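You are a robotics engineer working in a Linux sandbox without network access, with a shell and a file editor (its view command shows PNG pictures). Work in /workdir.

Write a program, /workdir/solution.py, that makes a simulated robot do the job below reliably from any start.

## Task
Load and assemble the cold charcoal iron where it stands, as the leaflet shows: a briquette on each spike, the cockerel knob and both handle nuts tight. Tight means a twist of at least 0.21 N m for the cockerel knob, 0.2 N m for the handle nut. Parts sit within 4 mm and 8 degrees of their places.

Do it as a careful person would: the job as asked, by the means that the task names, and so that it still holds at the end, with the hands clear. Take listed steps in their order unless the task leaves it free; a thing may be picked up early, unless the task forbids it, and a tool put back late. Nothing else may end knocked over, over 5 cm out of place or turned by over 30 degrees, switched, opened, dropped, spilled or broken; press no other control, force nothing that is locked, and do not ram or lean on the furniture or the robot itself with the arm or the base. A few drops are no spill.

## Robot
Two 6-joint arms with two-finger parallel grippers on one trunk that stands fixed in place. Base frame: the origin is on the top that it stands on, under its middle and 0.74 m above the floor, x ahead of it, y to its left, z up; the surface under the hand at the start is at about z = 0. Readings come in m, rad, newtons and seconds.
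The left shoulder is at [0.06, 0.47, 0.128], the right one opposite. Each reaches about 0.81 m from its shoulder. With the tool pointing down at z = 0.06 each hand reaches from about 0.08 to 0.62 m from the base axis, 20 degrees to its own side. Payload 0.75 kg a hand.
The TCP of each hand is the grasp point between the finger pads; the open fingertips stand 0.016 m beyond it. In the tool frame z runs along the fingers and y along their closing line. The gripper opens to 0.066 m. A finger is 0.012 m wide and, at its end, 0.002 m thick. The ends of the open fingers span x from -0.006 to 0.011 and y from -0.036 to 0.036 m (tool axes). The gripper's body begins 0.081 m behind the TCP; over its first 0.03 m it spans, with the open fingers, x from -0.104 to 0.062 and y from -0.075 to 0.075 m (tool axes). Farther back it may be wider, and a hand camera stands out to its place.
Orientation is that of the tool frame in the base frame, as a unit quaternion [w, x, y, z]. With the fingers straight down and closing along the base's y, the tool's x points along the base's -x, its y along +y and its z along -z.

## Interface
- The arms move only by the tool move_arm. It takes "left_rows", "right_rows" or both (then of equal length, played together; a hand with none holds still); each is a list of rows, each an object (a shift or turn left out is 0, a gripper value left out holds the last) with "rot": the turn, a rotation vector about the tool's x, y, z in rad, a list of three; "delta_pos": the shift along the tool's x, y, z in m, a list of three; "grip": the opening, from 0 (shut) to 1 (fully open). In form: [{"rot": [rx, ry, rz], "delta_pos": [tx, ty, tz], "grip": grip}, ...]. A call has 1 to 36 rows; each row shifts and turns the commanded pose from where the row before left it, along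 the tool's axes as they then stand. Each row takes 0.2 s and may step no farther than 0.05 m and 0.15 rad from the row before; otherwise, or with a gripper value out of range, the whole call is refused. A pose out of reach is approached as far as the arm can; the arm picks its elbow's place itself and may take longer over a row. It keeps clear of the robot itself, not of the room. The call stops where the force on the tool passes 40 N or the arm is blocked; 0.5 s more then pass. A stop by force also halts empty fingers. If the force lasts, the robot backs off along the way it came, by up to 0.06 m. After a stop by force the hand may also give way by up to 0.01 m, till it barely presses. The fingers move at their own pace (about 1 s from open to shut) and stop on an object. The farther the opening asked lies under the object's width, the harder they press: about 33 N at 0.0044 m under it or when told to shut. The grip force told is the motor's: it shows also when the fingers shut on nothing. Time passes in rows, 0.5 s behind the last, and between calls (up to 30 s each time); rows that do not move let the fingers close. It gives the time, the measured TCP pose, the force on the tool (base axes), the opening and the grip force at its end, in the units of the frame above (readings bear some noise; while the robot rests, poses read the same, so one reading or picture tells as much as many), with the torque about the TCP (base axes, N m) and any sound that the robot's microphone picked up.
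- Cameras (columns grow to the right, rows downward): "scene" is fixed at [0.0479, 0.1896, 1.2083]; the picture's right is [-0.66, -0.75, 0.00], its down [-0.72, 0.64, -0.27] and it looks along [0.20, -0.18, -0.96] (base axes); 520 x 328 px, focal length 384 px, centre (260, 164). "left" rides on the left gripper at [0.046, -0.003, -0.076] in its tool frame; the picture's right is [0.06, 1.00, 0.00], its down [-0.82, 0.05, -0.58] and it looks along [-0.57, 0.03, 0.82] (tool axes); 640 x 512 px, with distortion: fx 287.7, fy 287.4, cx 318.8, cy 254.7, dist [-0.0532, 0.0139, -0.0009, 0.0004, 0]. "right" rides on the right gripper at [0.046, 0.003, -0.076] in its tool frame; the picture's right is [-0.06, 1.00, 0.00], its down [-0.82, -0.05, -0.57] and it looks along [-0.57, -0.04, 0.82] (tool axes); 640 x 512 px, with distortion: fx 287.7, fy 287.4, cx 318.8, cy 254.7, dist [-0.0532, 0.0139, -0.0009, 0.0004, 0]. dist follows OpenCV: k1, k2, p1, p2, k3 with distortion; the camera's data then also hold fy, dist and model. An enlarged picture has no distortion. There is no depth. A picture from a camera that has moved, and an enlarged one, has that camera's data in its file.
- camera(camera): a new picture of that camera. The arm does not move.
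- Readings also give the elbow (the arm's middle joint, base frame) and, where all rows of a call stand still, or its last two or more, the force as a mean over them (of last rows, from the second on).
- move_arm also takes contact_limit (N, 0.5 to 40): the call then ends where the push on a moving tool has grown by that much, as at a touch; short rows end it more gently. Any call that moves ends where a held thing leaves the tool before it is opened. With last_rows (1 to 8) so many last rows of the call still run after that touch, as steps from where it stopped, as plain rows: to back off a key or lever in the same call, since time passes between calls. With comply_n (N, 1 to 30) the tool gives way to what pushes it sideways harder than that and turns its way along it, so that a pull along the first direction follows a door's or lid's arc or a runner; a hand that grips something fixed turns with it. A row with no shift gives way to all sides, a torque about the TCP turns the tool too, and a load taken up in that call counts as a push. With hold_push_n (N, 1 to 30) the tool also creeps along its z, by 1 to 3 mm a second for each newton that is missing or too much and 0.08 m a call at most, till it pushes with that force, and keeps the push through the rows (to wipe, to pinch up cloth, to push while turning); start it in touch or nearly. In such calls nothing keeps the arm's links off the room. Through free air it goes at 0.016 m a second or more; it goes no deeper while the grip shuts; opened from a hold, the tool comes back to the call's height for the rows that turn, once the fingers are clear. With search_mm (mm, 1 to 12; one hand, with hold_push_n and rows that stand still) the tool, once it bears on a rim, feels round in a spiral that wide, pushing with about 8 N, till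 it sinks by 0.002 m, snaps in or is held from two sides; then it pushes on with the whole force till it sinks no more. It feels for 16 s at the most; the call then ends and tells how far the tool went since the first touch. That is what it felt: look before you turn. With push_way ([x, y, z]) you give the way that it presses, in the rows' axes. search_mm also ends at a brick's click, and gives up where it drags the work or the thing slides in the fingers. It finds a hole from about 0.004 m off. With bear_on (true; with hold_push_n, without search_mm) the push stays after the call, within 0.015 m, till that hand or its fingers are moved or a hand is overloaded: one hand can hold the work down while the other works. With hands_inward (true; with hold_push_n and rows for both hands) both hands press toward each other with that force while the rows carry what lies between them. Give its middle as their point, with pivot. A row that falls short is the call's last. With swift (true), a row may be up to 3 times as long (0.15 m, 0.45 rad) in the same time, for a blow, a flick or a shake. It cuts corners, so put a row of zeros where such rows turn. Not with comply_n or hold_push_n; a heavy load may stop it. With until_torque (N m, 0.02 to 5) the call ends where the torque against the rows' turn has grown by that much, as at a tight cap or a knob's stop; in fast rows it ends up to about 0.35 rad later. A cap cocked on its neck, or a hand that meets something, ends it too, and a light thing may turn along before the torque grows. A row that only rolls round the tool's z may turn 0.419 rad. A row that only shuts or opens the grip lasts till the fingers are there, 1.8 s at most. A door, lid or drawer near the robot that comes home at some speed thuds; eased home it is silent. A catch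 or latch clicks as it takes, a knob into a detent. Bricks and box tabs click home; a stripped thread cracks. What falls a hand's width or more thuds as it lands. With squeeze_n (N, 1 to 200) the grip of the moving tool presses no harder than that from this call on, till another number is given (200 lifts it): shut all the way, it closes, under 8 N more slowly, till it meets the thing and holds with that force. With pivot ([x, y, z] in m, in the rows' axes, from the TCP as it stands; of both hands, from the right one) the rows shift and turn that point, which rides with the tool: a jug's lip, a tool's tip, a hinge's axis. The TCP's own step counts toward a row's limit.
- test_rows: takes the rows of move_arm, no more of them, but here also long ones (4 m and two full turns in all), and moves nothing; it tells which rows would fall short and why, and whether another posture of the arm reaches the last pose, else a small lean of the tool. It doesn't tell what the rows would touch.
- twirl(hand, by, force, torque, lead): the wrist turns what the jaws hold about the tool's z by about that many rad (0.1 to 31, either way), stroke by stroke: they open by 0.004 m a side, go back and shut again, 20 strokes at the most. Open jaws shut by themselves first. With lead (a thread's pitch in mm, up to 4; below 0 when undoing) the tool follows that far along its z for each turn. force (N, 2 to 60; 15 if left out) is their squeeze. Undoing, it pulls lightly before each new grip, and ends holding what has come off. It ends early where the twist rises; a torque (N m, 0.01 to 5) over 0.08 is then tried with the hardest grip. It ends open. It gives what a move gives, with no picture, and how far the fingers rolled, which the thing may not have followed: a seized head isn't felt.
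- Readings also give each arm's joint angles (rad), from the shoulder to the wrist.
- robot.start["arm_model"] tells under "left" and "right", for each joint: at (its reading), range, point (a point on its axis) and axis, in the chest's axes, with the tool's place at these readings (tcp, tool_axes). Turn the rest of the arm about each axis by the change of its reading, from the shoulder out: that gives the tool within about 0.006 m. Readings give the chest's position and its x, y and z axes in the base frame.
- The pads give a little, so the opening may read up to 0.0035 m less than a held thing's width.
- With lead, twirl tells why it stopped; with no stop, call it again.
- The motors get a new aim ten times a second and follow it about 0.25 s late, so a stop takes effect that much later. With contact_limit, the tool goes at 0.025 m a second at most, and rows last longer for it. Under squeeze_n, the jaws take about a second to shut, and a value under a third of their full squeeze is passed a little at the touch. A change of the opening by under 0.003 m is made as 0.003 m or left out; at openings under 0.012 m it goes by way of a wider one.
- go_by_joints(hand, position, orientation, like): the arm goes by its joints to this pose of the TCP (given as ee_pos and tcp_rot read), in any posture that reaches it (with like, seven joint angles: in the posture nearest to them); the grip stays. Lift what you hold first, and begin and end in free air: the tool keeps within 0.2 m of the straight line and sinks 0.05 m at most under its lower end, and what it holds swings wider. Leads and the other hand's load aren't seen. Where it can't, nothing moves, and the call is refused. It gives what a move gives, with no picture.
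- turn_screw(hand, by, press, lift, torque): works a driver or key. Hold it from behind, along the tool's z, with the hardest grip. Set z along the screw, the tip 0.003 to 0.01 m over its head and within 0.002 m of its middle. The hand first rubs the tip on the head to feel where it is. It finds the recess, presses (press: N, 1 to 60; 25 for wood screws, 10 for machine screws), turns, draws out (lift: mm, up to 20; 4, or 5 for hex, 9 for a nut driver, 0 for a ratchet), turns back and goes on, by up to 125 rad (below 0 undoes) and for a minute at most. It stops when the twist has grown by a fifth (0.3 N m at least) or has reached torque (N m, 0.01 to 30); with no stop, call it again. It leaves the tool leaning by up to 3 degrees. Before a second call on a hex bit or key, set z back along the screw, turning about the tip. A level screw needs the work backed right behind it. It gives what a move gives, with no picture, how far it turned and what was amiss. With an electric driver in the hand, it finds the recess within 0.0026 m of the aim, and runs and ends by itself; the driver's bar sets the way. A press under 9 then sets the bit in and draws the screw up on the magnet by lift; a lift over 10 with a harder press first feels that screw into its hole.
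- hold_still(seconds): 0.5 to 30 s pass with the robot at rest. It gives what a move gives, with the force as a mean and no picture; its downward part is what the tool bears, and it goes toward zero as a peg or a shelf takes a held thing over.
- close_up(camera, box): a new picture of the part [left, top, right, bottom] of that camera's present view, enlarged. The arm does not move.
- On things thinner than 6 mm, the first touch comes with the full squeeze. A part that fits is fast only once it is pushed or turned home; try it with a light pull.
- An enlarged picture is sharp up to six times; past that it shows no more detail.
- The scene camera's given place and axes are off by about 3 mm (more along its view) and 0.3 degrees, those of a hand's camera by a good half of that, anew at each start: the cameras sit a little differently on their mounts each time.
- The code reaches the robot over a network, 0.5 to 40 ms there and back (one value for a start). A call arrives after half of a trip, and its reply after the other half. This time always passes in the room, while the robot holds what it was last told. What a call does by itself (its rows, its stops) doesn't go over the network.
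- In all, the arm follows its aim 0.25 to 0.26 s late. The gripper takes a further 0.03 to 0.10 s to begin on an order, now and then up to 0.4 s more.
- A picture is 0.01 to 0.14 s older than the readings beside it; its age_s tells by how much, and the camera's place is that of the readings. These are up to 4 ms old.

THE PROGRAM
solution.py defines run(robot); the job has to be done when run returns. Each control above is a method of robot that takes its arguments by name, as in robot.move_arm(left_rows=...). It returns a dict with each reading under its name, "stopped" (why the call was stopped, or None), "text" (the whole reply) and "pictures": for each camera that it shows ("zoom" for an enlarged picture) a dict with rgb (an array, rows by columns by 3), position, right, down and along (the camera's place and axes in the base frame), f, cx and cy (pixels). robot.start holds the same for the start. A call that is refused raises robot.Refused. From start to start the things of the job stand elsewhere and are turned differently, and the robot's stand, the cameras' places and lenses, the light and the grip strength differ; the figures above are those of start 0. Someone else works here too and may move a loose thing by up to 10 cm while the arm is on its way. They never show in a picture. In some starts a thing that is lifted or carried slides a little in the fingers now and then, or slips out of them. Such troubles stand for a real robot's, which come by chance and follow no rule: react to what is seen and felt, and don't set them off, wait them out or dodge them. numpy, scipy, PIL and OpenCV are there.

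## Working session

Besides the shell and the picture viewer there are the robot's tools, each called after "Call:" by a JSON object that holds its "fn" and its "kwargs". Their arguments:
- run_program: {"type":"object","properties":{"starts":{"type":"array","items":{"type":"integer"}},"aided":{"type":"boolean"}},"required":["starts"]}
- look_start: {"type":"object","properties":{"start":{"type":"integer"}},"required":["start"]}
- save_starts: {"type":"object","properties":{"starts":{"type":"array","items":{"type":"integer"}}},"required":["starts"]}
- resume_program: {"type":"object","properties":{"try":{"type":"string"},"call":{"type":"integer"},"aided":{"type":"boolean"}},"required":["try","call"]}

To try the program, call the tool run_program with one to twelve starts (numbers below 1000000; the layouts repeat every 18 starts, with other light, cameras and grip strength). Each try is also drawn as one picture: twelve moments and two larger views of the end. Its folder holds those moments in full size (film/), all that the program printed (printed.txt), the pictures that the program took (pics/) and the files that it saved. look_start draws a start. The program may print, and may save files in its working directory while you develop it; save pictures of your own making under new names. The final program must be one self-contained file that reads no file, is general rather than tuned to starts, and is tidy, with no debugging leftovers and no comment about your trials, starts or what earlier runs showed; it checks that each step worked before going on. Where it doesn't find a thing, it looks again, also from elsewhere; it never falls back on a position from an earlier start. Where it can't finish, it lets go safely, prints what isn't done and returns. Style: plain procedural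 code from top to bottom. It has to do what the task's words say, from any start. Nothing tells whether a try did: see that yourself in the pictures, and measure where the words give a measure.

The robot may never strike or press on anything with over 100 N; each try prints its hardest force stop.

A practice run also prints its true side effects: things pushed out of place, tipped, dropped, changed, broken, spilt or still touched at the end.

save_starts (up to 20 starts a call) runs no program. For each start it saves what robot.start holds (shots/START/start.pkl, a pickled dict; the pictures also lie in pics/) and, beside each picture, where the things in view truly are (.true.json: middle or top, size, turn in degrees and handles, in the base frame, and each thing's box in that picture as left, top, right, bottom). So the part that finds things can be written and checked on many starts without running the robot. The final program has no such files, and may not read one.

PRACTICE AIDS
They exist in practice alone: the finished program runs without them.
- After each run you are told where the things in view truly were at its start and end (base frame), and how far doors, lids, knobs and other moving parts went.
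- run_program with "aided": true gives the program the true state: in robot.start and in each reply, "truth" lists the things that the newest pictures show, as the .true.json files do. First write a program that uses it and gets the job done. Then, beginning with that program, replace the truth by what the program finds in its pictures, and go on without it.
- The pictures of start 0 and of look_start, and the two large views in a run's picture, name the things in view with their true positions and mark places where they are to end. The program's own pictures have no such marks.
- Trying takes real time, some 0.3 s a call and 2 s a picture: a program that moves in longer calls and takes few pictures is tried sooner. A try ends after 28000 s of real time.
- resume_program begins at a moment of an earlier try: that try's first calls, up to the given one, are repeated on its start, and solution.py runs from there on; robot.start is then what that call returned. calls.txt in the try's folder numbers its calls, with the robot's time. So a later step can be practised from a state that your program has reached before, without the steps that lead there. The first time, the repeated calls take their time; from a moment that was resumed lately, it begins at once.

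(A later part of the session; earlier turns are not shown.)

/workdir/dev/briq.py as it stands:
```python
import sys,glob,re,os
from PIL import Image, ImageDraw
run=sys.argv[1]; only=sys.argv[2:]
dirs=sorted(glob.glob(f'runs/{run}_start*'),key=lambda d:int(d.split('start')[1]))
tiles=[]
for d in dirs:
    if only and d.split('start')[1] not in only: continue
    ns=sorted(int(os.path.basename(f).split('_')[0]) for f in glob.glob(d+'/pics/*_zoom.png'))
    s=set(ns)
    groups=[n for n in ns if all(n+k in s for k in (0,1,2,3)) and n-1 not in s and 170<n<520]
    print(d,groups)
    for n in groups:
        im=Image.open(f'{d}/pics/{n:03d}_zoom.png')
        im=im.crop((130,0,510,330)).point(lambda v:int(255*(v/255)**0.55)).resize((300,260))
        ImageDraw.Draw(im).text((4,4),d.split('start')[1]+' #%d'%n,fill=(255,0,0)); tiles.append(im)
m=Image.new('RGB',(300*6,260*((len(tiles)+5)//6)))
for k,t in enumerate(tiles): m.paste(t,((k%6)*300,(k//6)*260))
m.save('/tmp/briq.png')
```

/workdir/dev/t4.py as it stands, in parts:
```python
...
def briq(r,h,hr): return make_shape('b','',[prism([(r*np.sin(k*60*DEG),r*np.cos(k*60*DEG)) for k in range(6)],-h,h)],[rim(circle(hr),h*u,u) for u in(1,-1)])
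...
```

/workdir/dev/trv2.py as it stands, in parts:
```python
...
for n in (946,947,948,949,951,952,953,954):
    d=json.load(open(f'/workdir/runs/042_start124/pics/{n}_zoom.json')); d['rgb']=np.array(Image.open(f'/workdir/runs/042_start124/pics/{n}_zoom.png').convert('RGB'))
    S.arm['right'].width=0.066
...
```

Call:
{"fn": "run_program", "kwargs": {"starts": [136,137,138,139,140,141,142,143,144,145,146,147]}}

```text
start 136: the program ran to its end; ended at 1516 s after 895 calls; force stops 0; side effects: none; picture: runs/044_start136/film.png
truly, at the start (base frame, m): fire grate middle [0.187, 0.289, 0.033], turned 116.0 degrees; charcoal briquette middle [0.127, -0.152, 0.012], turned 93.0 degrees; charcoal briquette middle [0.132, -0.318, 0.021], turned -27.0 degrees; charcoal briquette middle [0.291, -0.341, 0.029], turned 12.0 degrees; charcoal briquette middle [0.496, -0.286, 0.012], turned -118.0 degrees; charcoal briquette middle [0.22, -0.352, 0.029], turned 141.0 degrees; charcoal briquette middle [0.283, -0.26, 0.029], turned -139.0 degrees; iron lid middle [0.372, 0.227, 0.056], turned -90.0 degrees; handle post middle [0.43, -0.173, 0.036], turned 66.0 degrees; handle post middle [0.388, -0.106, 0.036], turned -45.0 degrees; wooden handle middle [0.436, -0.248, 0.018], turned 1.0 degrees; cockerel knob middle [0.428, 0.031, 0.018], turned 77.0 degrees; handle nut middle [0.437, -0.128, 0.016], turned -84.0 degrees; handle nut middle [0.387, -0.327, 0.016], turned -142.0 degrees; charcoal iron body middle [0.275, -0.009, 0.049], turned -90.0 degrees; beige work board middle [0.31, 0.0, 0.011], turned -90.0 degrees
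truly, at the end (base frame, m): fire grate middle [0.271, 0.006, 0.045], turned -91.0 degrees; charcoal briquette middle [0.294, -0.022, 0.05], turned 89.0 degrees; charcoal briquette middle [0.295, 0.063, 0.05], turned -91.0 degrees; iron lid middle [0.272, -0.009, 0.122], turned -91.0 degrees; handle post middle [0.272, -0.048, 0.104], turned 96.0 degrees; handle post middle [0.272, 0.068, 0.104], turned -54.0 degrees; wooden handle middle [0.271, 0.01, 0.142], turned -91.0 degrees; cockerel knob middle [0.271, -0.099, 0.099], turned 33.0 degrees; handle nut middle [0.273, 0.068, 0.16], turned -89.0 degrees; handle nut middle [0.271, -0.048, 0.16], turned -113.0 degrees; teal t-shirt middle [0.339, 0.509, 0.036], its own corners (two of the hem, then the upper outer ends) [[0.335, 0.588, 0.005], [0.343, 0.516, 0.005], [0.241, 0.46, 0.005], [0.416, 0.564, 0.005]], the middle of its top edge [0.316, 0.425, 0.009], 21% lying open; washing tray middle [0.33, 0.512, 0.03], turned -90.0 degrees
briquette 5: stopped in row 3 (right hand): the held thing left the tool; the commanded pose is now the measured one
The iron is loaded and assembled.
cockerel knob: tightened with 0.32 N m
rear nut: tightened with 0.32 N m
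front nut: tightened with 0.34 N m

start 137: the program ran to its end; ended at 1476 s after 922 calls; force stops 0; side effects: none; picture: runs/044_start137/film.png
truly, at the start (base frame, m): fire grate middle [0.244, 0.233, 0.033], turned -67.0 degrees; charcoal briquette middle [0.143, -0.229, 0.021], turned 176.0 degrees; charcoal briquette middle [0.25, -0.283, 0.029], turned -90.0 degrees; charcoal briquette middle [0.272, -0.323, 0.029], turned 85.0 degrees; charcoal briquette middle [0.356, -0.41, 0.029], turned 131.0 degrees; charcoal briquette middle [0.34, -0.305, 0.029], turned 88.0 degrees; charcoal briquette middle [0.215, -0.395, 0.029], turned -110.0 degrees; iron lid middle [0.422, 0.177, 0.056], turned -90.0 degrees; handle post middle [0.492, -0.065, 0.036], turned -38.0 degrees; handle post middle [0.411, -0.178, 0.036], turned -168.0 degrees; wooden handle middle [0.385, -0.285, 0.018], turned -90.0 degrees; cockerel knob middle [0.418, -0.106, 0.018], turned -69.0 degrees; handle nut middle [0.503, -0.121, 0.016], turned 87.0 degrees; handle nut middle [0.494, -0.35, 0.016], turned 133.0 degrees; charcoal iron body middle [0.325, -0.058, 0.049], turned -90.0 degrees; beige work board middle [0.36, -0.05, 0.011], turned -90.0 degrees
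truly, at the end (base frame, m): fire grate middle [0.324, -0.044, 0.045], turned -91.0 degrees; charcoal briquette middle [0.3, -0.072, 0.05], turned -151.0 degrees; charcoal briquette middle [0.347, -0.03, 0.05], turned 29.0 degrees; charcoal briquette middle [0.347, -0.072, 0.05], turned -31.0 degrees; iron lid middle [0.322, -0.058, 0.122], turned -91.0 degrees; handle post middle [0.322, -0.097, 0.104], turned -28.0 degrees; handle post middle [0.323, 0.019, 0.104], turned -18.0 degrees; wooden handle middle [0.322, -0.039, 0.142], turned -91.0 degrees; cockerel knob middle [0.323, -0.147, 0.099], turned -66.0 degrees; handle nut middle [0.323, 0.019, 0.16], turned -44.0 degrees; handle nut middle [0.322, -0.097, 0.16], turned 51.0 degrees; teal t-shirt middle [0.389, 0.459, 0.036], its own corners (two of the hem, then the upper outer ends) [[0.385, 0.538, 0.005], [0.393, 0.466, 0.005], [0.291, 0.41, 0.005], [0.466, 0.514, 0.005]], the middle of its top edge [0.366, 0.375, 0.009], 21% lying open; washing tray middle [0.38, 0.462, 0.03], turned -90.0 degrees
briquette 4: stopped in row 6 (right hand): the held thing left the tool; the commanded pose is now the measured one
cockerel knob: the fingers do not get to the knob
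The iron is loaded and assembled.
cockerel knob: tightened with 0.35 N m
rear nut: tightened with 0.32 N m
front nut: tightened with 0.32 N m

start 138: the program ran to its end; ended at 1427 s after 840 calls; force stops 0; side effects: none; picture: runs/044_start138/film.png
truly, at the start (base frame, m): fire grate middle [0.188, 0.304, 0.029], turned -6.0 degrees; charcoal briquette middle [0.133, -0.208, 0.012], turned 86.0 degrees; charcoal briquette middle [0.213, -0.348, 0.029], turned -179.0 degrees; charcoal briquette middle [0.233, -0.296, 0.029], turned -20.0 degrees; charcoal briquette middle [0.26, -0.175, 0.029], turned -90.0 degrees; charcoal briquette middle [0.061, -0.305, 0.021], turned 7.0 degrees; charcoal briquette middle [0.161, -0.336, 0.029], turned 95.0 degrees; iron lid middle [0.372, 0.227, 0.056], turned -90.0 degrees; handle post middle [0.455, 0.201, 0.036], turned 154.0 degrees; handle post middle [0.441, -0.138, 0.036], turned 119.0 degrees; wooden handle middle [0.399, -0.221, 0.018], turned -25.0 degrees; cockerel knob middle [0.423, 0.084, 0.018], turned 91.0 degrees; handle nut middle [0.431, -0.081, 0.016], turned -59.0 degrees; handle nut middle [0.442, -0.312, 0.016], turned 43.0 degrees; charcoal iron body middle [0.275, -0.009, 0.049], turned -90.0 degrees; beige work board middle [0.31, 0.0, 0.011], turned -90.0 degrees
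truly, at the end (base frame, m): fire grate middle [0.272, 0.008, 0.045], turned -91.0 degrees; charcoal briquette middle [0.25, 0.064, 0.05], turned -31.0 degrees; iron lid middle [0.274, -0.008, 0.122], turned -91.0 degrees; handle post middle [0.275, 0.069, 0.104], turned 123.0 degrees; handle post middle [0.274, -0.047, 0.104], turned 137.0 degrees; wooden handle middle [0.274, 0.011, 0.142], turned 89.0 degrees; cockerel knob middle [0.273, -0.098, 0.099], turned 32.0 degrees; handle nut middle [0.275, 0.068, 0.16], turned -163.0 degrees; handle nut middle [0.274, -0.048, 0.16], turned 22.0 degrees; teal t-shirt middle [0.339, 0.509, 0.036], its own corners (two of the hem, then the upper outer ends) [[0.335, 0.588, 0.005], [0.343, 0.516, 0.005], [0.241, 0.46, 0.005], [0.416, 0.564, 0.005]], the middle of its top edge [0.316, 0.425, 0.009], 21% lying open; washing tray middle [0.33, 0.512, 0.03], turned -90.0 degrees
The iron is loaded and assembled.
cockerel knob: tightened with 0.32 N m
rear nut: tightened with 0.31 N m
front nut: tightened with 0.30 N m

start 139: the program ran to its end; ended at 1380 s after 835 calls; force stops 0; side effects: none; picture: runs/044_start139/film.png
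truly, at the start (base frame, m): fire grate middle [0.256, 0.196, 0.033], turned 119.0 degrees; charcoal briquette middle [0.25, -0.225, 0.029], turned -90.0 degrees; charcoal briquette middle [0.095, -0.279, 0.021], turned -17.0 degrees; charcoal briquette middle [0.175, -0.295, 0.021], turned -139.0 degrees; charcoal briquette middle [0.31, -0.225, 0.029], turned -90.0 degrees; charcoal briquette middle [0.268, -0.298, 0.029], turned 64.0 degrees; charcoal briquette middle [0.215, -0.388, 0.029], turned -160.0 degrees; iron lid middle [0.422, 0.177, 0.056], turned -90.0 degrees; handle post middle [0.485, -0.214, 0.036], turned -51.0 degrees; handle post middle [0.411, -0.153, 0.036], turned 123.0 degrees; wooden handle middle [0.385, -0.285, 0.018], turned -90.0 degrees; cockerel knob middle [0.472, 0.03, 0.018], turned 148.0 degrees; handle nut middle [0.475, -0.146, 0.016], turned -102.0 degrees; handle nut middle [0.433, -0.36, 0.016], turned 79.0 degrees; teal t-shirt middle [0.389, 0.459, 0.036], its own corners (two of the hem, then the upper outer ends) [[0.385, 0.538, 0.005], [0.393, 0.466, 0.005], [0.291, 0.41, 0.005], [0.466, 0.514, 0.005]], the middle of its top edge [0.366, 0.375, 0.009], 21% lying open; washing tray middle [0.38, 0.462, 0.03], turned -90.0 degrees
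truly, at the end (base frame, m): iron lid middle [0.324, -0.06, 0.122], turned -91.0 degrees; handle post middle [0.325, 0.016, 0.104], turned -26.0 degrees; handle post middle [0.324, -0.1, 0.104], turned 137.0 degrees; wooden handle middle [0.325, -0.041, 0.142], turned -91.0 degrees; cockerel knob middle [0.322, -0.149, 0.099], turned 152.0 degrees; handle nut middle [0.325, 0.016, 0.16], turned 140.0 degrees; handle nut middle [0.324, -0.1, 0.16], turned 17.0 degrees; teal t-shirt middle [0.389, 0.459, 0.036], its own corners (two of the hem, then the upper outer ends) [[0.385, 0.538, 0.005], [0.393, 0.466, 0.005], [0.291, 0.41, 0.005], [0.466, 0.514, 0.005]], the middle of its top edge [0.366, 0.375, 0.009], 21% lying open; washing tray middle [0.38, 0.462, 0.03], turned -90.0 degrees
The iron is loaded and assembled.
cockerel knob: tightened with 0.31 N m
rear nut: tightened with 0.32 N m
front nut: tightened with 0.32 N m

start 140: the program ran to its end; ended at 1479 s after 900 calls; force stops 0; side effects: none; picture: runs/044_start140/film.png
truly, at the start (base frame, m): fire grate middle [0.216, 0.259, 0.029], turned 176.0 degrees; charcoal briquette middle [0.223, -0.226, 0.029], turned -180.0 degrees; charcoal briquette middle [0.226, -0.304, 0.029], turned 58.0 degrees; charcoal briquette middle [0.172, -0.33, 0.021], turned 153.0 degrees; charcoal briquette middle [0.31, -0.225, 0.029], turned -90.0 degrees; charcoal briquette middle [0.291, -0.348, 0.029], turned 169.0 degrees; charcoal briquette middle [0.245, -0.352, 0.029], turned 10.0 degrees; iron lid middle [0.422, 0.177, 0.056], turned -90.0 degrees; handle post middle [0.531, 0.087, 0.027], turned 125.0 degrees; handle post middle [0.435, -0.094, 0.036], turned -56.0 degrees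; wooden handle middle [0.43, -0.281, 0.018], turned -1.0 degrees; cockerel knob middle [0.438, -0.171, 0.018], turned 73.0 degrees; handle nut middle [0.506, -0.208, 0.016], turned -22.0 degrees; handle nut middle [0.354, -0.41, 0.016], turned 152.0 degrees; teal t-shirt middle [0.389, 0.459, 0.036], its own corners (two of the hem, then the upper outer ends) [[0.385, 0.538, 0.005], [0.393, 0.466, 0.005], [0.291, 0.41, 0.005], [0.466, 0.514, 0.005]], the middle of its top edge [0.366, 0.375, 0.009], 21% lying open; washing tray middle [0.38, 0.462, 0.03], turned -90.0 degrees
truly, at the end (base frame, m): iron lid middle [0.323, -0.06, 0.122], turned -91.0 degrees; handle post middle [0.322, -0.099, 0.104], turned -9.0 degrees; handle post middle [0.324, 0.016, 0.104], turned -76.0 degrees; wooden handle middle [0.323, -0.041, 0.142], turned 89.0 degrees; cockerel knob middle [0.321, -0.149, 0.099], turned -97.0 degrees; handle nut middle [0.324, 0.016, 0.16], turned -16.0 degrees; handle nut middle [0.323, -0.1, 0.16], turned 105.0 degrees; teal t-shirt middle [0.389, 0.459, 0.036], its own corners (two of the hem, then the upper outer ends) [[0.385, 0.538, 0.005], [0.393, 0.466, 0.005], [0.291, 0.41, 0.005], [0.466, 0.514, 0.005]], the middle of its top edge [0.366, 0.375, 0.009], 21% lying open; washing tray middle [0.38, 0.462, 0.03], turned -90.0 degrees
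The iron is loaded and assembled.
cockerel knob: tightened with 0.29 N m
rear nut: tightened with 0.31 N m
front nut: tightened with 0.31 N m

start 141: the program ran to its end; ended at 1523 s after 921 calls; force stops 1, the hardest at 40 N; side effects: none; picture: runs/044_start141/film.png
truly, at the start (base frame, m): fire grate middle [0.226, 0.237, 0.033], turned 131.0 degrees; charcoal briquette middle [0.231, -0.233, 0.029], turned -145.0 degrees; charcoal briquette middle [0.094, -0.312, 0.021], turned 145.0 degrees; charcoal briquette middle [0.178, -0.398, 0.012], turned 52.0 degrees; charcoal briquette middle [0.31, -0.225, 0.029], turned -90.0 degrees; charcoal briquette middle [0.341, -0.405, 0.029], turned -159.0 degrees; charcoal briquette middle [0.272, -0.369, 0.029], turned -93.0 degrees; iron lid middle [0.422, 0.177, 0.056], turned -90.0 degrees; handle post middle [0.481, -0.181, 0.036], turned -64.0 degrees; handle post middle [0.436, -0.206, 0.036], turned -104.0 degrees; wooden handle middle [0.385, -0.285, 0.018], turned -90.0 degrees; cockerel knob middle [0.512, -0.045, 0.015], turned 86.0 degrees; handle nut middle [0.439, -0.25, 0.016], turned 52.0 degrees; handle nut middle [0.475, -0.403, 0.016], turned -141.0 degrees; teal t-shirt middle [0.389, 0.459, 0.036], its own corners (two of the hem, then the upper outer ends) [[0.385, 0.538, 0.005], [0.393, 0.466, 0.005], [0.291, 0.41, 0.005], [0.466, 0.514, 0.005]], the middle of its top edge [0.366, 0.375, 0.009], 21% lying open; washing tray middle [0.38, 0.462, 0.03], turned -90.0 degrees
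truly, at the end (base frame, m): fire grate middle [0.324, -0.042, 0.045], turned -91.0 degrees; iron lid middle [0.323, -0.059, 0.122], turned -91.0 degrees; handle post middle [0.324, 0.018, 0.104], turned -46.0 degrees; handle post middle [0.323, -0.098, 0.104], turned -84.0 degrees; wooden handle middle [0.323, -0.04, 0.142], turned -91.0 degrees; cockerel knob middle [0.322, -0.147, 0.099], turned 63.0 degrees; handle nut middle [0.324, 0.018, 0.16], turned -117.0 degrees; handle nut middle [0.323, -0.098, 0.16], turned 157.0 degrees; teal t-shirt middle [0.389, 0.459, 0.036], its own corners (two of the hem, then the upper outer ends) [[0.385, 0.538, 0.005], [0.393, 0.466, 0.005], [0.291, 0.41, 0.005], [0.466, 0.514, 0.005]], the middle of its top edge [0.366, 0.375, 0.009], 21% lying open; washing tray middle [0.38, 0.462, 0.03], turned -90.0 degrees
lid: stopped in row 2 (left hand): the force on the tool passed its limit at 40 N (the readings are from after the stop); the commanded pose is now the measured one
lid: stopped in row 17 (left hand): the held thing left the tool; the commanded pose is now the measured one
The iron is loaded and assembled.
cockerel knob: tightened with 0.31 N m
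rear nut: tightened with 0.31 N m
front nut: tightened with 0.29 N m

start 142: the program ran to its end; ended at 1415 s after 864 calls; force stops 0; side effects: none; picture: runs/044_start142/film.png
truly, at the start (base frame, m): fire grate middle [0.274, 0.258, 0.033], turned 91.0 degrees; charcoal briquette middle [0.156, -0.225, 0.021], turned 81.0 degrees; charcoal briquette middle [0.165, -0.293, 0.012], turned 89.0 degrees; charcoal briquette middle [0.215, -0.387, 0.029], turned 139.0 degrees; charcoal briquette middle [0.487, -0.39, 0.029], turned -133.0 degrees; charcoal briquette middle [0.253, -0.31, 0.029], turned 155.0 degrees; charcoal briquette middle [0.321, -0.381, 0.029], turned -104.0 degrees; iron lid middle [0.422, 0.177, 0.056], turned -90.0 degrees; handle post middle [0.412, -0.198, 0.036], turned -74.0 degrees; handle post middle [0.5, -0.178, 0.036], turned 85.0 degrees; wooden handle middle [0.399, -0.377, 0.018], turned 87.0 degrees; cockerel knob middle [0.507, -0.129, 0.018], turned 176.0 degrees; handle nut middle [0.474, -0.264, 0.016], turned -71.0 degrees; handle nut middle [0.477, -0.327, 0.016], turned 158.0 degrees; teal t-shirt middle [0.389, 0.459, 0.036], its own corners (two of the hem, then the upper outer ends) [[0.385, 0.538, 0.005], [0.393, 0.466, 0.005], [0.291, 0.41, 0.005], [0.466, 0.514, 0.005]], the middle of its top edge [0.366, 0.375, 0.009], 21% lying open; washing tray middle [0.38, 0.462, 0.03], turned -90.0 degrees
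truly, at the end (base frame, m): fire grate middle [0.323, -0.043, 0.045], turned -91.0 degrees; iron lid middle [0.324, -0.059, 0.122], turned -91.0 degrees; handle post middle [0.325, 0.017, 0.104], turned -89.0 degrees; handle post middle [0.323, -0.098, 0.104], turned 91.0 degrees; wooden handle middle [0.325, -0.04, 0.142], turned 89.0 degrees; cockerel knob middle [0.323, -0.148, 0.099], turned -87.0 degrees; handle nut middle [0.325, 0.018, 0.16], turned -111.0 degrees; handle nut middle [0.323, -0.098, 0.16], turned 118.0 degrees; teal t-shirt middle [0.389, 0.459, 0.036], its own corners (two of the hem, then the upper outer ends) [[0.385, 0.538, 0.005], [0.393, 0.466, 0.005], [0.291, 0.41, 0.005], [0.466, 0.514, 0.005]], the middle of its top edge [0.366, 0.375, 0.009], 21% lying open; washing tray middle [0.38, 0.462, 0.03], turned -90.0 degrees; leaflet middle [0.444, 0.832, 0.453], turned -90.0 degrees
The iron is loaded and assembled.
cockerel knob: tightened with 0.30 N m
rear nut: tightened with 0.31 N m
front nut: tightened with 0.31 N m

start 143: the program ran to its end; ended at 1347 s after 847 calls; force stops 0; side effects: none; picture: runs/044_start143/film.png
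truly, at the start (base frame, m): fire grate middle [0.226, 0.219, 0.033], turned -124.0 degrees; charcoal briquette middle [0.133, -0.211, 0.021], turned 41.0 degrees; charcoal briquette middle [0.235, -0.397, 0.029], turned 141.0 degrees; charcoal briquette middle [0.26, -0.288, 0.029], turned 67.0 degrees; charcoal briquette middle [0.303, -0.239, 0.029], turned -2.0 degrees; charcoal briquette middle [0.321, -0.395, 0.029], turned -136.0 degrees; charcoal briquette middle [0.337, -0.336, 0.029], turned 83.0 degrees; iron lid middle [0.422, 0.177, 0.056], turned -90.0 degrees; handle post middle [0.436, -0.147, 0.036], turned -137.0 degrees; handle post middle [0.441, -0.198, 0.036], turned -59.0 degrees; wooden handle middle [0.385, -0.285, 0.018], turned -90.0 degrees; cockerel knob middle [0.493, -0.128, 0.018], turned -7.0 degrees; handle nut middle [0.433, -0.266, 0.016], turned 118.0 degrees; handle nut middle [0.489, -0.392, 0.016], turned 80.0 degrees; charcoal iron body middle [0.325, -0.059, 0.049], turned -90.0 degrees; beige work board middle [0.36, -0.05, 0.011], turned -90.0 degrees
truly, at the end (base frame, m): fire grate middle [0.323, -0.044, 0.045], turned -91.0 degrees; charcoal briquette middle [0.3, -0.029, 0.05], turned -30.0 degrees; iron lid middle [0.324, -0.06, 0.122], turned -91.0 degrees; handle post middle [0.325, 0.017, 0.104], turned -137.0 degrees; handle post middle [0.324, -0.099, 0.104], turned -34.0 degrees; wooden handle middle [0.324, -0.042, 0.142], turned -91.0 degrees; cockerel knob middle [0.322, -0.148, 0.099], turned 62.0 degrees; handle nut middle [0.325, 0.017, 0.16], turned -153.0 degrees; handle nut middle [0.324, -0.099, 0.16], turned -178.0 degrees; teal t-shirt middle [0.389, 0.459, 0.036], its own corners (two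 of the hem, then the upper outer ends) [[0.385, 0.538, 0.005], [0.393, 0.466, 0.005], [0.291, 0.41, 0.005], [0.466, 0.514, 0.005]], the middle of its top edge [0.366, 0.375, 0.009], 21% lying open; washing tray middle [0.38, 0.462, 0.03], turned -90.0 degrees
The iron is loaded and assembled.
cockerel knob: tightened with 0.31 N m
rear nut: tightened with 0.30 N m
front nut: tightened with 0.33 N m

start 144: the program ran to its end; ended at 1464 s after 847 calls; force stops 0; side effects: none; picture: runs/044_start144/film.png
truly, at the start (base frame, m): fire grate middle [0.255, 0.219, 0.033], turned 61.0 degrees; charcoal briquette middle [0.25, -0.225, 0.029], turned -90.0 degrees; charcoal briquette middle [0.211, -0.377, 0.029], turned -133.0 degrees; charcoal briquette middle [0.128, -0.284, 0.021], turned -117.0 degrees; charcoal briquette middle [0.31, -0.225, 0.029], turned -90.0 degrees; charcoal briquette middle [0.298, -0.336, 0.029], turned -107.0 degrees; charcoal briquette middle [0.182, -0.267, 0.012], turned 52.0 degrees; iron lid middle [0.422, 0.177, 0.056], turned -90.0 degrees; handle post middle [0.5, -0.042, 0.036], turned -136.0 degrees; handle post middle [0.409, -0.045, 0.036], turned -70.0 degrees; wooden handle middle [0.515, -0.385, 0.017], turned -25.0 degrees; cockerel knob middle [0.447, -0.095, 0.018], turned 104.0 degrees; handle nut middle [0.435, -0.202, 0.016], turned -15.0 degrees; handle nut middle [0.382, -0.303, 0.016], turned -136.0 degrees; charcoal iron body middle [0.325, -0.058, 0.049], turned -90.0 degrees; beige work board middle [0.36, -0.05, 0.011], turned -90.0 degrees
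truly, at the end (base frame, m): fire grate middle [0.323, -0.043, 0.045], turned -91.0 degrees; charcoal briquette middle [0.347, -0.029, 0.05], turned -151.0 degrees; charcoal briquette middle [0.3, -0.028, 0.05], turned -151.0 degrees; charcoal briquette middle [0.347, 0.013, 0.05], turned -151.0 degrees; charcoal briquette middle [0.346, -0.071, 0.05], turned -91.0 degrees; iron lid middle [0.322, -0.058, 0.122], turned -91.0 degrees; handle post middle [0.321, -0.098, 0.104], turned -119.0 degrees; handle post middle [0.323, 0.018, 0.104], turned -170.0 degrees; wooden handle middle [0.322, -0.04, 0.142], turned 89.0 degrees; cockerel knob middle [0.321, -0.149, 0.099], turned -107.0 degrees; handle nut middle [0.323, 0.018, 0.16], turned 101.0 degrees; handle nut middle [0.321, -0.098, 0.16], turned -120.0 degrees; teal t-shirt middle [0.389, 0.459, 0.036], its own corners (two of the hem, then the upper outer ends) [[0.385, 0.538, 0.005], [0.393, 0.466, 0.005], [0.291, 0.41, 0.005], [0.466, 0.514, 0.005]], the middle of its top edge [0.366, 0.375, 0.009], 21% lying open; washing tray middle [0.38, 0.462, 0.03], turned -90.0 degrees; leaflet middle [0.443, 0.832, 0.453], turned -90.0 degrees
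The iron is loaded and assembled.
cockerel knob: tightened with 0.31 N m
rear nut: tightened with 0.32 N m
front nut: tightened with 0.33 N m

start 145: the program ran to its end; ended at 1419 s after 845 calls; force stops 0; side effects: none; picture: runs/044_start145/film.png
truly, at the start (base frame, m): fire grate middle [0.24, 0.187, 0.033], turned -107.0 degrees; charcoal briquette middle [0.25, -0.225, 0.029], turned -90.0 degrees; charcoal briquette middle [0.146, -0.295, 0.021], turned 136.0 degrees; charcoal briquette middle [0.22, -0.331, 0.029], turned -7.0 degrees; charcoal briquette middle [0.31, -0.225, 0.029], turned -90.0 degrees; charcoal briquette middle [0.314, -0.394, 0.029], turned 105.0 degrees; charcoal briquette middle [0.263, -0.39, 0.029], turned -35.0 degrees; iron lid middle [0.432, 0.211, 0.056], turned -90.0 degrees; handle post middle [0.495, -0.11, 0.036], turned -65.0 degrees; handle post middle [0.449, -0.247, 0.036], turned -105.0 degrees; wooden handle middle [0.372, -0.341, 0.018], turned 92.0 degrees; cockerel knob middle [0.488, -0.008, 0.018], turned -114.0 degrees; handle nut middle [0.467, -0.159, 0.016], turned -93.0 degrees; handle nut middle [0.475, -0.389, 0.016], turned 77.0 degrees; teal t-shirt middle [0.389, 0.459, 0.036], its own corners (two of the hem, then the upper outer ends) [[0.385, 0.538, 0.005], [0.393, 0.466, 0.005], [0.291, 0.41, 0.005], [0.466, 0.514, 0.005]], the middle of its top edge [0.366, 0.375, 0.009], 21% lying open; washing tray middle [0.38, 0.462, 0.03], turned -90.0 degrees
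truly, at the end (base frame, m): iron lid middle [0.324, -0.06, 0.122], turned -91.0 degrees; handle post middle [0.323, -0.1, 0.104], turned -54.0 degrees; handle post middle [0.324, 0.017, 0.104], turned -86.0 degrees; wooden handle middle [0.324, -0.04, 0.142], turned -91.0 degrees; cockerel knob middle [0.322, -0.148, 0.099], turned 32.0 degrees; handle nut middle [0.325, 0.017, 0.16], turned -60.0 degrees; handle nut middle [0.323, -0.099, 0.16], turned 73.0 degrees; teal t-shirt middle [0.389, 0.459, 0.036], its own corners (two of the hem, then the upper outer ends) [[0.385, 0.538, 0.005], [0.393, 0.466, 0.005], [0.291, 0.41, 0.005], [0.466, 0.514, 0.005]], the middle of its top edge [0.366, 0.375, 0.009], 21% lying open; washing tray middle [0.38, 0.462, 0.03], turned -90.0 degrees
The iron is loaded and assembled.
cockerel knob: tightened with 0.32 N m
rear nut: tightened with 0.31 N m
front nut: tightened with 0.32 N m

start 146: the program ran to its end; ended at 1405 s after 832 calls; force stops 0; side effects: none; picture: runs/044_start146/film.png
truly, at the start (base frame, m): fire grate middle [0.22, 0.224, 0.032], turned 46.0 degrees; charcoal briquette middle [0.165, -0.24, 0.012], turned 70.0 degrees; charcoal briquette middle [0.314, -0.366, 0.029], turned -170.0 degrees; charcoal briquette middle [0.146, -0.32, 0.021], turned -160.0 degrees; charcoal briquette middle [0.346, -0.416, 0.029], turned -99.0 degrees; charcoal briquette middle [0.256, -0.4, 0.029], turned 85.0 degrees; charcoal briquette middle [0.232, -0.327, 0.029], turned -11.0 degrees; iron lid middle [0.422, 0.177, 0.056], turned -90.0 degrees; handle post middle [0.407, -0.028, 0.036], turned -32.0 degrees; handle post middle [0.496, -0.171, 0.036], turned 29.0 degrees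; wooden handle middle [0.385, -0.285, 0.018], turned -90.0 degrees; cockerel knob middle [0.495, -0.004, 0.018], turned -90.0 degrees; handle nut middle [0.429, -0.157, 0.016], turned -53.0 degrees; handle nut middle [0.439, -0.383, 0.016], turned -60.0 degrees; charcoal iron body middle [0.325, -0.058, 0.049], turned -90.0 degrees; beige work board middle [0.36, -0.05, 0.011], turned -90.0 degrees
truly, at the end (base frame, m): fire grate middle [0.323, -0.041, 0.045], turned -91.0 degrees; iron lid middle [0.325, -0.06, 0.122], turned -91.0 degrees; handle post middle [0.325, -0.099, 0.104], turned 7.0 degrees; handle post middle [0.326, 0.017, 0.104], turned 50.0 degrees; wooden handle middle [0.326, -0.041, 0.142], turned -91.0 degrees; cockerel knob middle [0.323, -0.148, 0.099], turned -130.0 degrees; handle nut middle [0.326, 0.017, 0.16], turned -70.0 degrees; handle nut middle [0.325, -0.099, 0.16], turned -105.0 degrees; teal t-shirt middle [0.389, 0.459, 0.036], its own corners (two of the hem, then the upper outer ends) [[0.385, 0.538, 0.005], [0.393, 0.466, 0.005], [0.291, 0.41, 0.005], [0.466, 0.514, 0.005]], the middle of its top edge [0.366, 0.375, 0.009], 21% lying open; washing tray middle [0.38, 0.462, 0.03], turned -90.0 degrees; leaflet middle [0.443, 0.832, 0.453], turned -90.0 degrees
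grate: stopped in row 4 (left hand): the held thing left the tool; the commanded pose is now the measured one
The iron is loaded and assembled.
cockerel knob: tightened with 0.31 N m
rear nut: tightened with 0.31 N m
front nut: tightened with 0.31 N m

start 147: the program ran to its end; ended at 2066 s after 1284 calls; force stops 2, the hardest at 47 N; side effects: none; picture: runs/044_start147/film.png
truly, at the start (base frame, m): fire grate middle [0.206, 0.247, 0.033], turned -121.0 degrees; charcoal briquette middle [0.169, -0.208, 0.029], turned -4.0 degrees; charcoal briquette middle [0.24, -0.344, 0.029], turned -113.0 degrees; charcoal briquette middle [0.089, -0.349, 0.021], turned -12.0 degrees; charcoal briquette middle [0.26, -0.175, 0.029], turned -90.0 degrees; charcoal briquette middle [0.222, -0.293, 0.029], turned -128.0 degrees; charcoal briquette middle [0.059, -0.255, 0.021], turned 172.0 degrees; iron lid middle [0.372, 0.227, 0.056], turned -90.0 degrees; handle post middle [0.367, -0.076, 0.036], turned 155.0 degrees; handle post middle [0.395, 0.007, 0.036], turned -25.0 degrees; wooden handle middle [0.412, -0.35, 0.018], turned -18.0 degrees; cockerel knob middle [0.452, -0.048, 0.018], turned 170.0 degrees; handle nut middle [0.454, -0.146, 0.016], turned -132.0 degrees; handle nut middle [0.454, -0.281, 0.016], turned 105.0 degrees; charcoal iron body middle [0.275, -0.008, 0.049], turned -90.0 degrees; beige work board middle [0.31, 0.0, 0.011], turned -90.0 degrees
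truly, at the end (base frame, m): fire grate middle [0.274, 0.007, 0.045], turned -91.0 degrees; charcoal briquette middle [0.295, 0.021, 0.05], turned -151.0 degrees; iron lid middle [0.274, -0.01, 0.122], turned -91.0 degrees; handle post middle [0.275, 0.066, 0.104], turned 54.0 degrees; handle post middle [0.273, -0.049, 0.104], turned -15.0 degrees; wooden handle middle [0.273, 0.008, 0.142], turned 89.0 degrees; cockerel knob middle [0.272, -0.099, 0.099], turned -118.0 degrees; handle nut middle [0.274, -0.05, 0.16], turned 91.0 degrees; handle nut middle [0.275, 0.066, 0.16], turned -88.0 degrees; teal t-shirt middle [0.339, 0.509, 0.036], its own corners (two of the hem, then the upper outer ends) [[0.335, 0.588, 0.005], [0.343, 0.516, 0.005], [0.241, 0.46, 0.005], [0.416, 0.564, 0.005]], the middle of its top edge [0.316, 0.425, 0.009], 21% lying open; washing tray middle [0.33, 0.512, 0.03], turned -90.0 degrees
briquette 2: the fingers do not get to the briquette
briquette 2: the briquette has slid too far in the fingers
briquette 2: the fingers do not get to the briquette
cockerel knob: stopped in row 3 (right hand): the held thing left the tool; the commanded pose is now the measured one
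rear nut: stopped in row 13 (left hand): the held thing left the tool; the commanded pose is now the measured one
front nut: the nut is not where it was
front nut: the nut is not where it was
front nut: the nut is not where it was
front nut: the nut is not where it was
front nut: the nut sits oddly in the fingers
The iron is loaded and assembled.
cockerel knob: tightened with 0.35 N m
rear nut: tightened with 0.31 N m
front nut: tightened with 0.30 N m
```

```bash
cd /workdir && md5sum solution.py runs/044_start136/solution.py && sed -i 's/170<n<520/170<n<620/' dev/briq.py && python dev/briq.py 044 && python -c "
from PIL import Image
m=Image.open('/tmp/briq.png'); print(m.size)"
```

```text
5b4f68548681a652a21a0d8d237c4fd4  solution.py
5b4f68548681a652a21a0d8d237c4fd4  runs/044_start136/solution.py
runs/044_start136 [253, 258, 377, 382]
runs/044_start137 [222, 228, 320, 325, 378, 383]
runs/044_start138 [323, 328]
runs/044_start139 [286, 291]
runs/044_start140 [288, 293]
runs/044_start141 [298, 303, 347, 352]
runs/044_start142 [315, 320]
runs/044_start143 [307, 312]
runs/044_start144 [290, 295]
runs/044_start145 [285, 290]
runs/044_start146 [319, 324]
runs/044_start147 [172, 177, 206, 211, 226, 231, 366, 371, 456, 461]
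(1800, 1820)
```

View /tmp/briq.png

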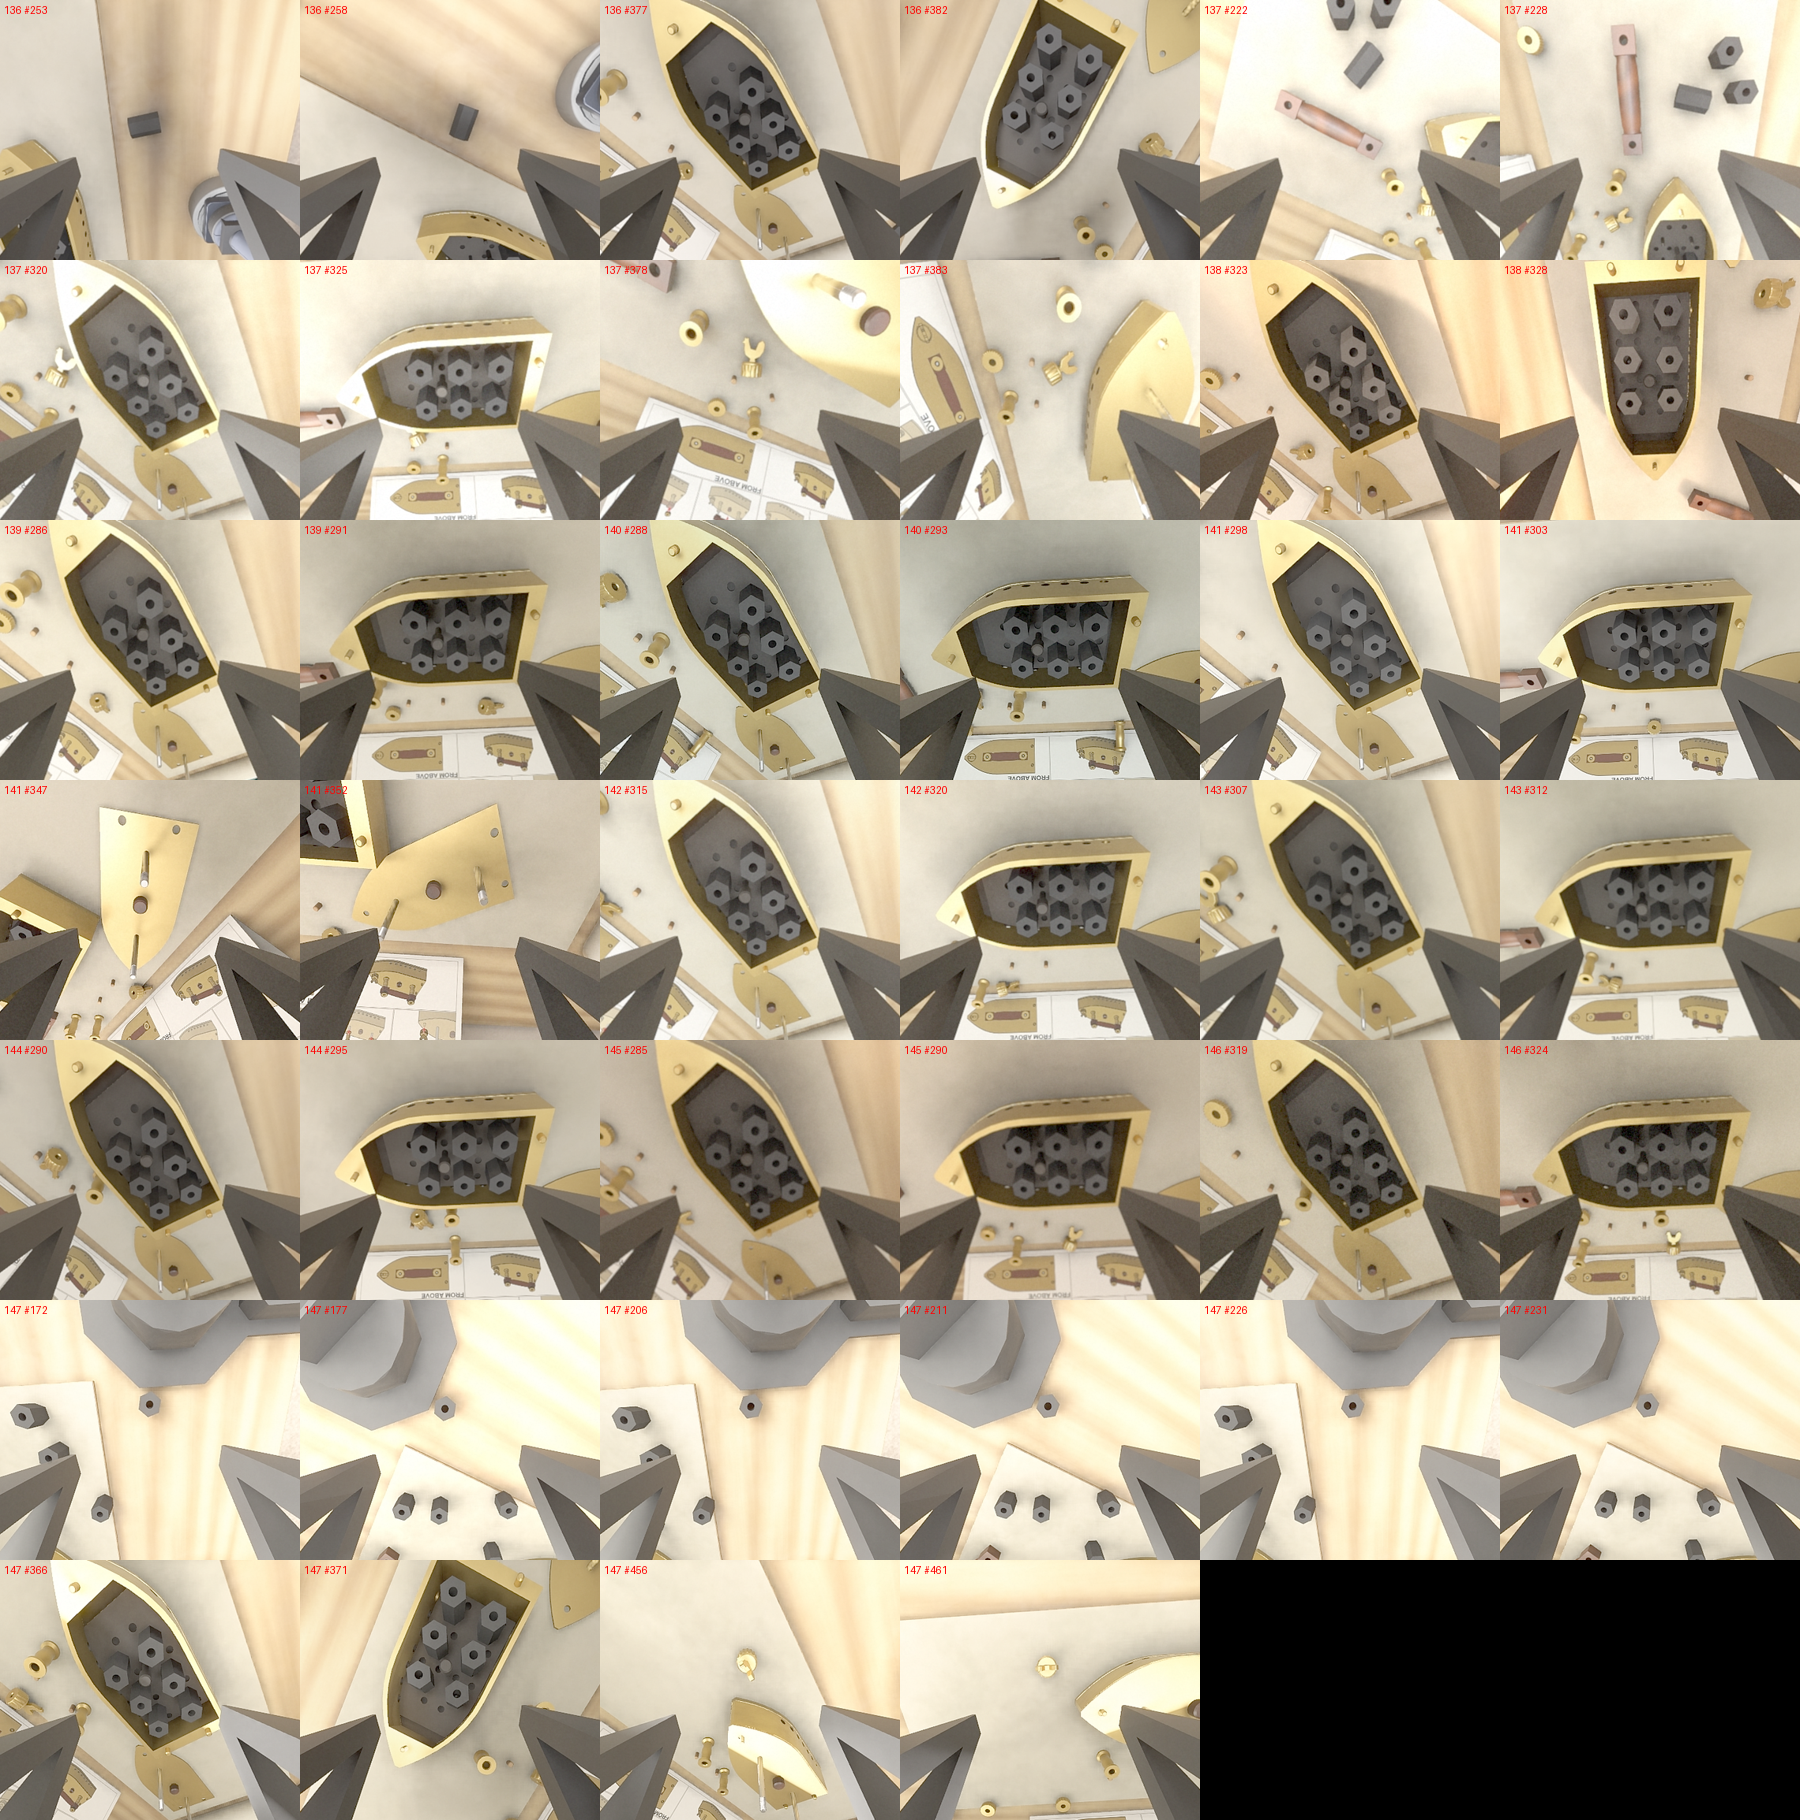

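View /workdir/runs/044_start147/film.png

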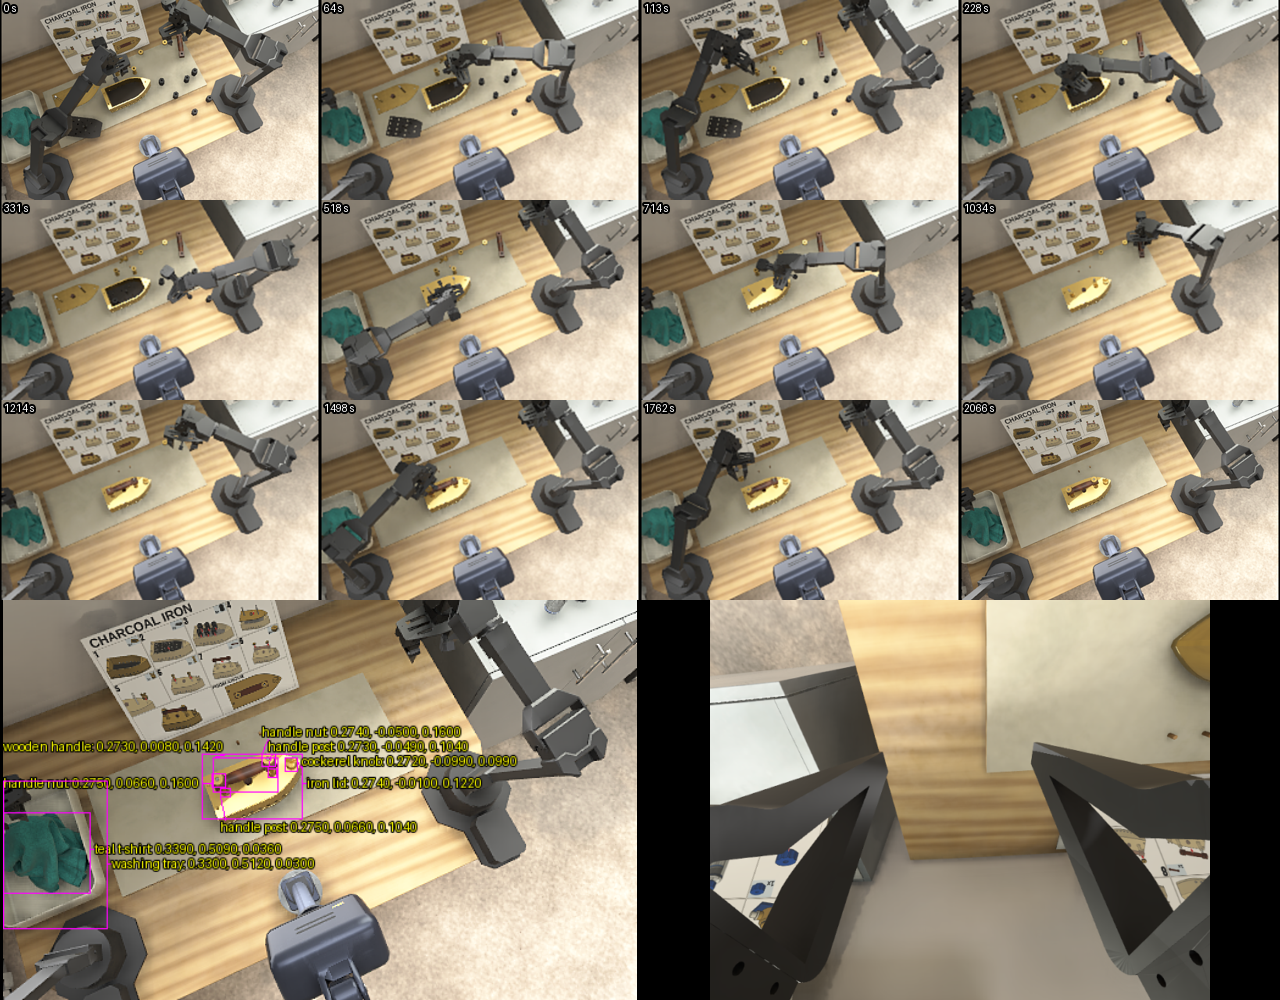

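```bash
cd /workdir && grep -vE "^[0-9]+ [0-9.]+ s (move_arm|close_up|camera)$" runs/044_start147/calls.txt | cut -c1-200 | head -20; echo; grep -vE "^[0-9]+ [0-9.]+ s (move_arm|close_up|camera)$" runs/044_start141/calls.txt | cut -c1-200 | head; ls runs/044_start147/pics | grep png | sed 's/_zoom.png//' | sort -n | tr '\n' ' '
```

```text
000_left.png 000_right.png 000_scene.png 004 007 010 012 015 020 023 025 028 030 031 032 033 036 037 038 039 041 042 043 044 047 048 049 050 052 053 054 055 059 062 064 067 070 073 075 078 080 083 084 085 086 088 089 090 091 093 094 095 096 098 099 100 101 104 110 113 115 126 129 132 136 144 148 150 160 163 172 173 174 175 177 178 179 180 184 193 195 197 206 207 208 209 211 212 213 214 216 226 227 228 229 231 232 233 234 236 244 246 248 263 265 272 274 276 283 286 294 296 298 314 316 324 327 329 335 337 345 348 350 364 366 367 368 369 371 372 373 374 379 385 387 389 398 400 403 406 416 419 425 431 434 443 456 457 458 459 461 462 463 464 467 472 474 476 480 485 505 524 543 562 582 604 623 631 656 660 665 668 670 677 691 694 704 706 708 718 720 731 733 735 741 743 746 757 759 762 764 774 778 785 794 798 799 800 801 803 804 805 806 809 810 811 812 814 815 816 817 819 820 821 822 825 826 827 828 830 831 832 833 836 837 838 839 841 842 843 844 846 847 848 849 851 852 853 854 857 858 859 860 862 863 864 865 868 869 870 871 873 874 875 876 879 880 881 882 884 885 886 887 889 890 891 892 894 895 896 897 900 906 909 916 921 923 925 932 937 948 959 969 979 989 999 1009 1032 1035 1038 1039 1040 1041 1043 1044 1045 1046 1049 1052 1053 1054 1055 1057 1058 1059 1060 1063 1064 1065 1066 1068 1069 1070 1071 1073 1074 1075 1076 1078 1079 1080 1081 1083 1084 1085 1086 1089 1090 1091 1092 1094 1095 1096 1097 1099 1100 1101 1102 1104 1105 1106 1107 1109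 1112 1113 1114 1115 1117 1118 1119 1120 1124 1125 1126 1127 1129 1130 1131 1132 1134 1135 1136 1137 1139 1140 1141 1142 1144 1145 1146 1147 1150 1151 1152 1153 1155 1156 1157 1158 1160 1161 1162 1163 1165 1166 1167 1168 1170 1173 1174 1175 1176 1178 1179 1180 1181 1183 1193 1202 1203 1204 1205 1207 1208 1209 1210 1212 1220 1223 1231 1236 1238 1240 1251 1257 1270 1280 1291 1302 1312 1323 1333 1336 1337 1338 1339 1341 1342 1343 1344 
```

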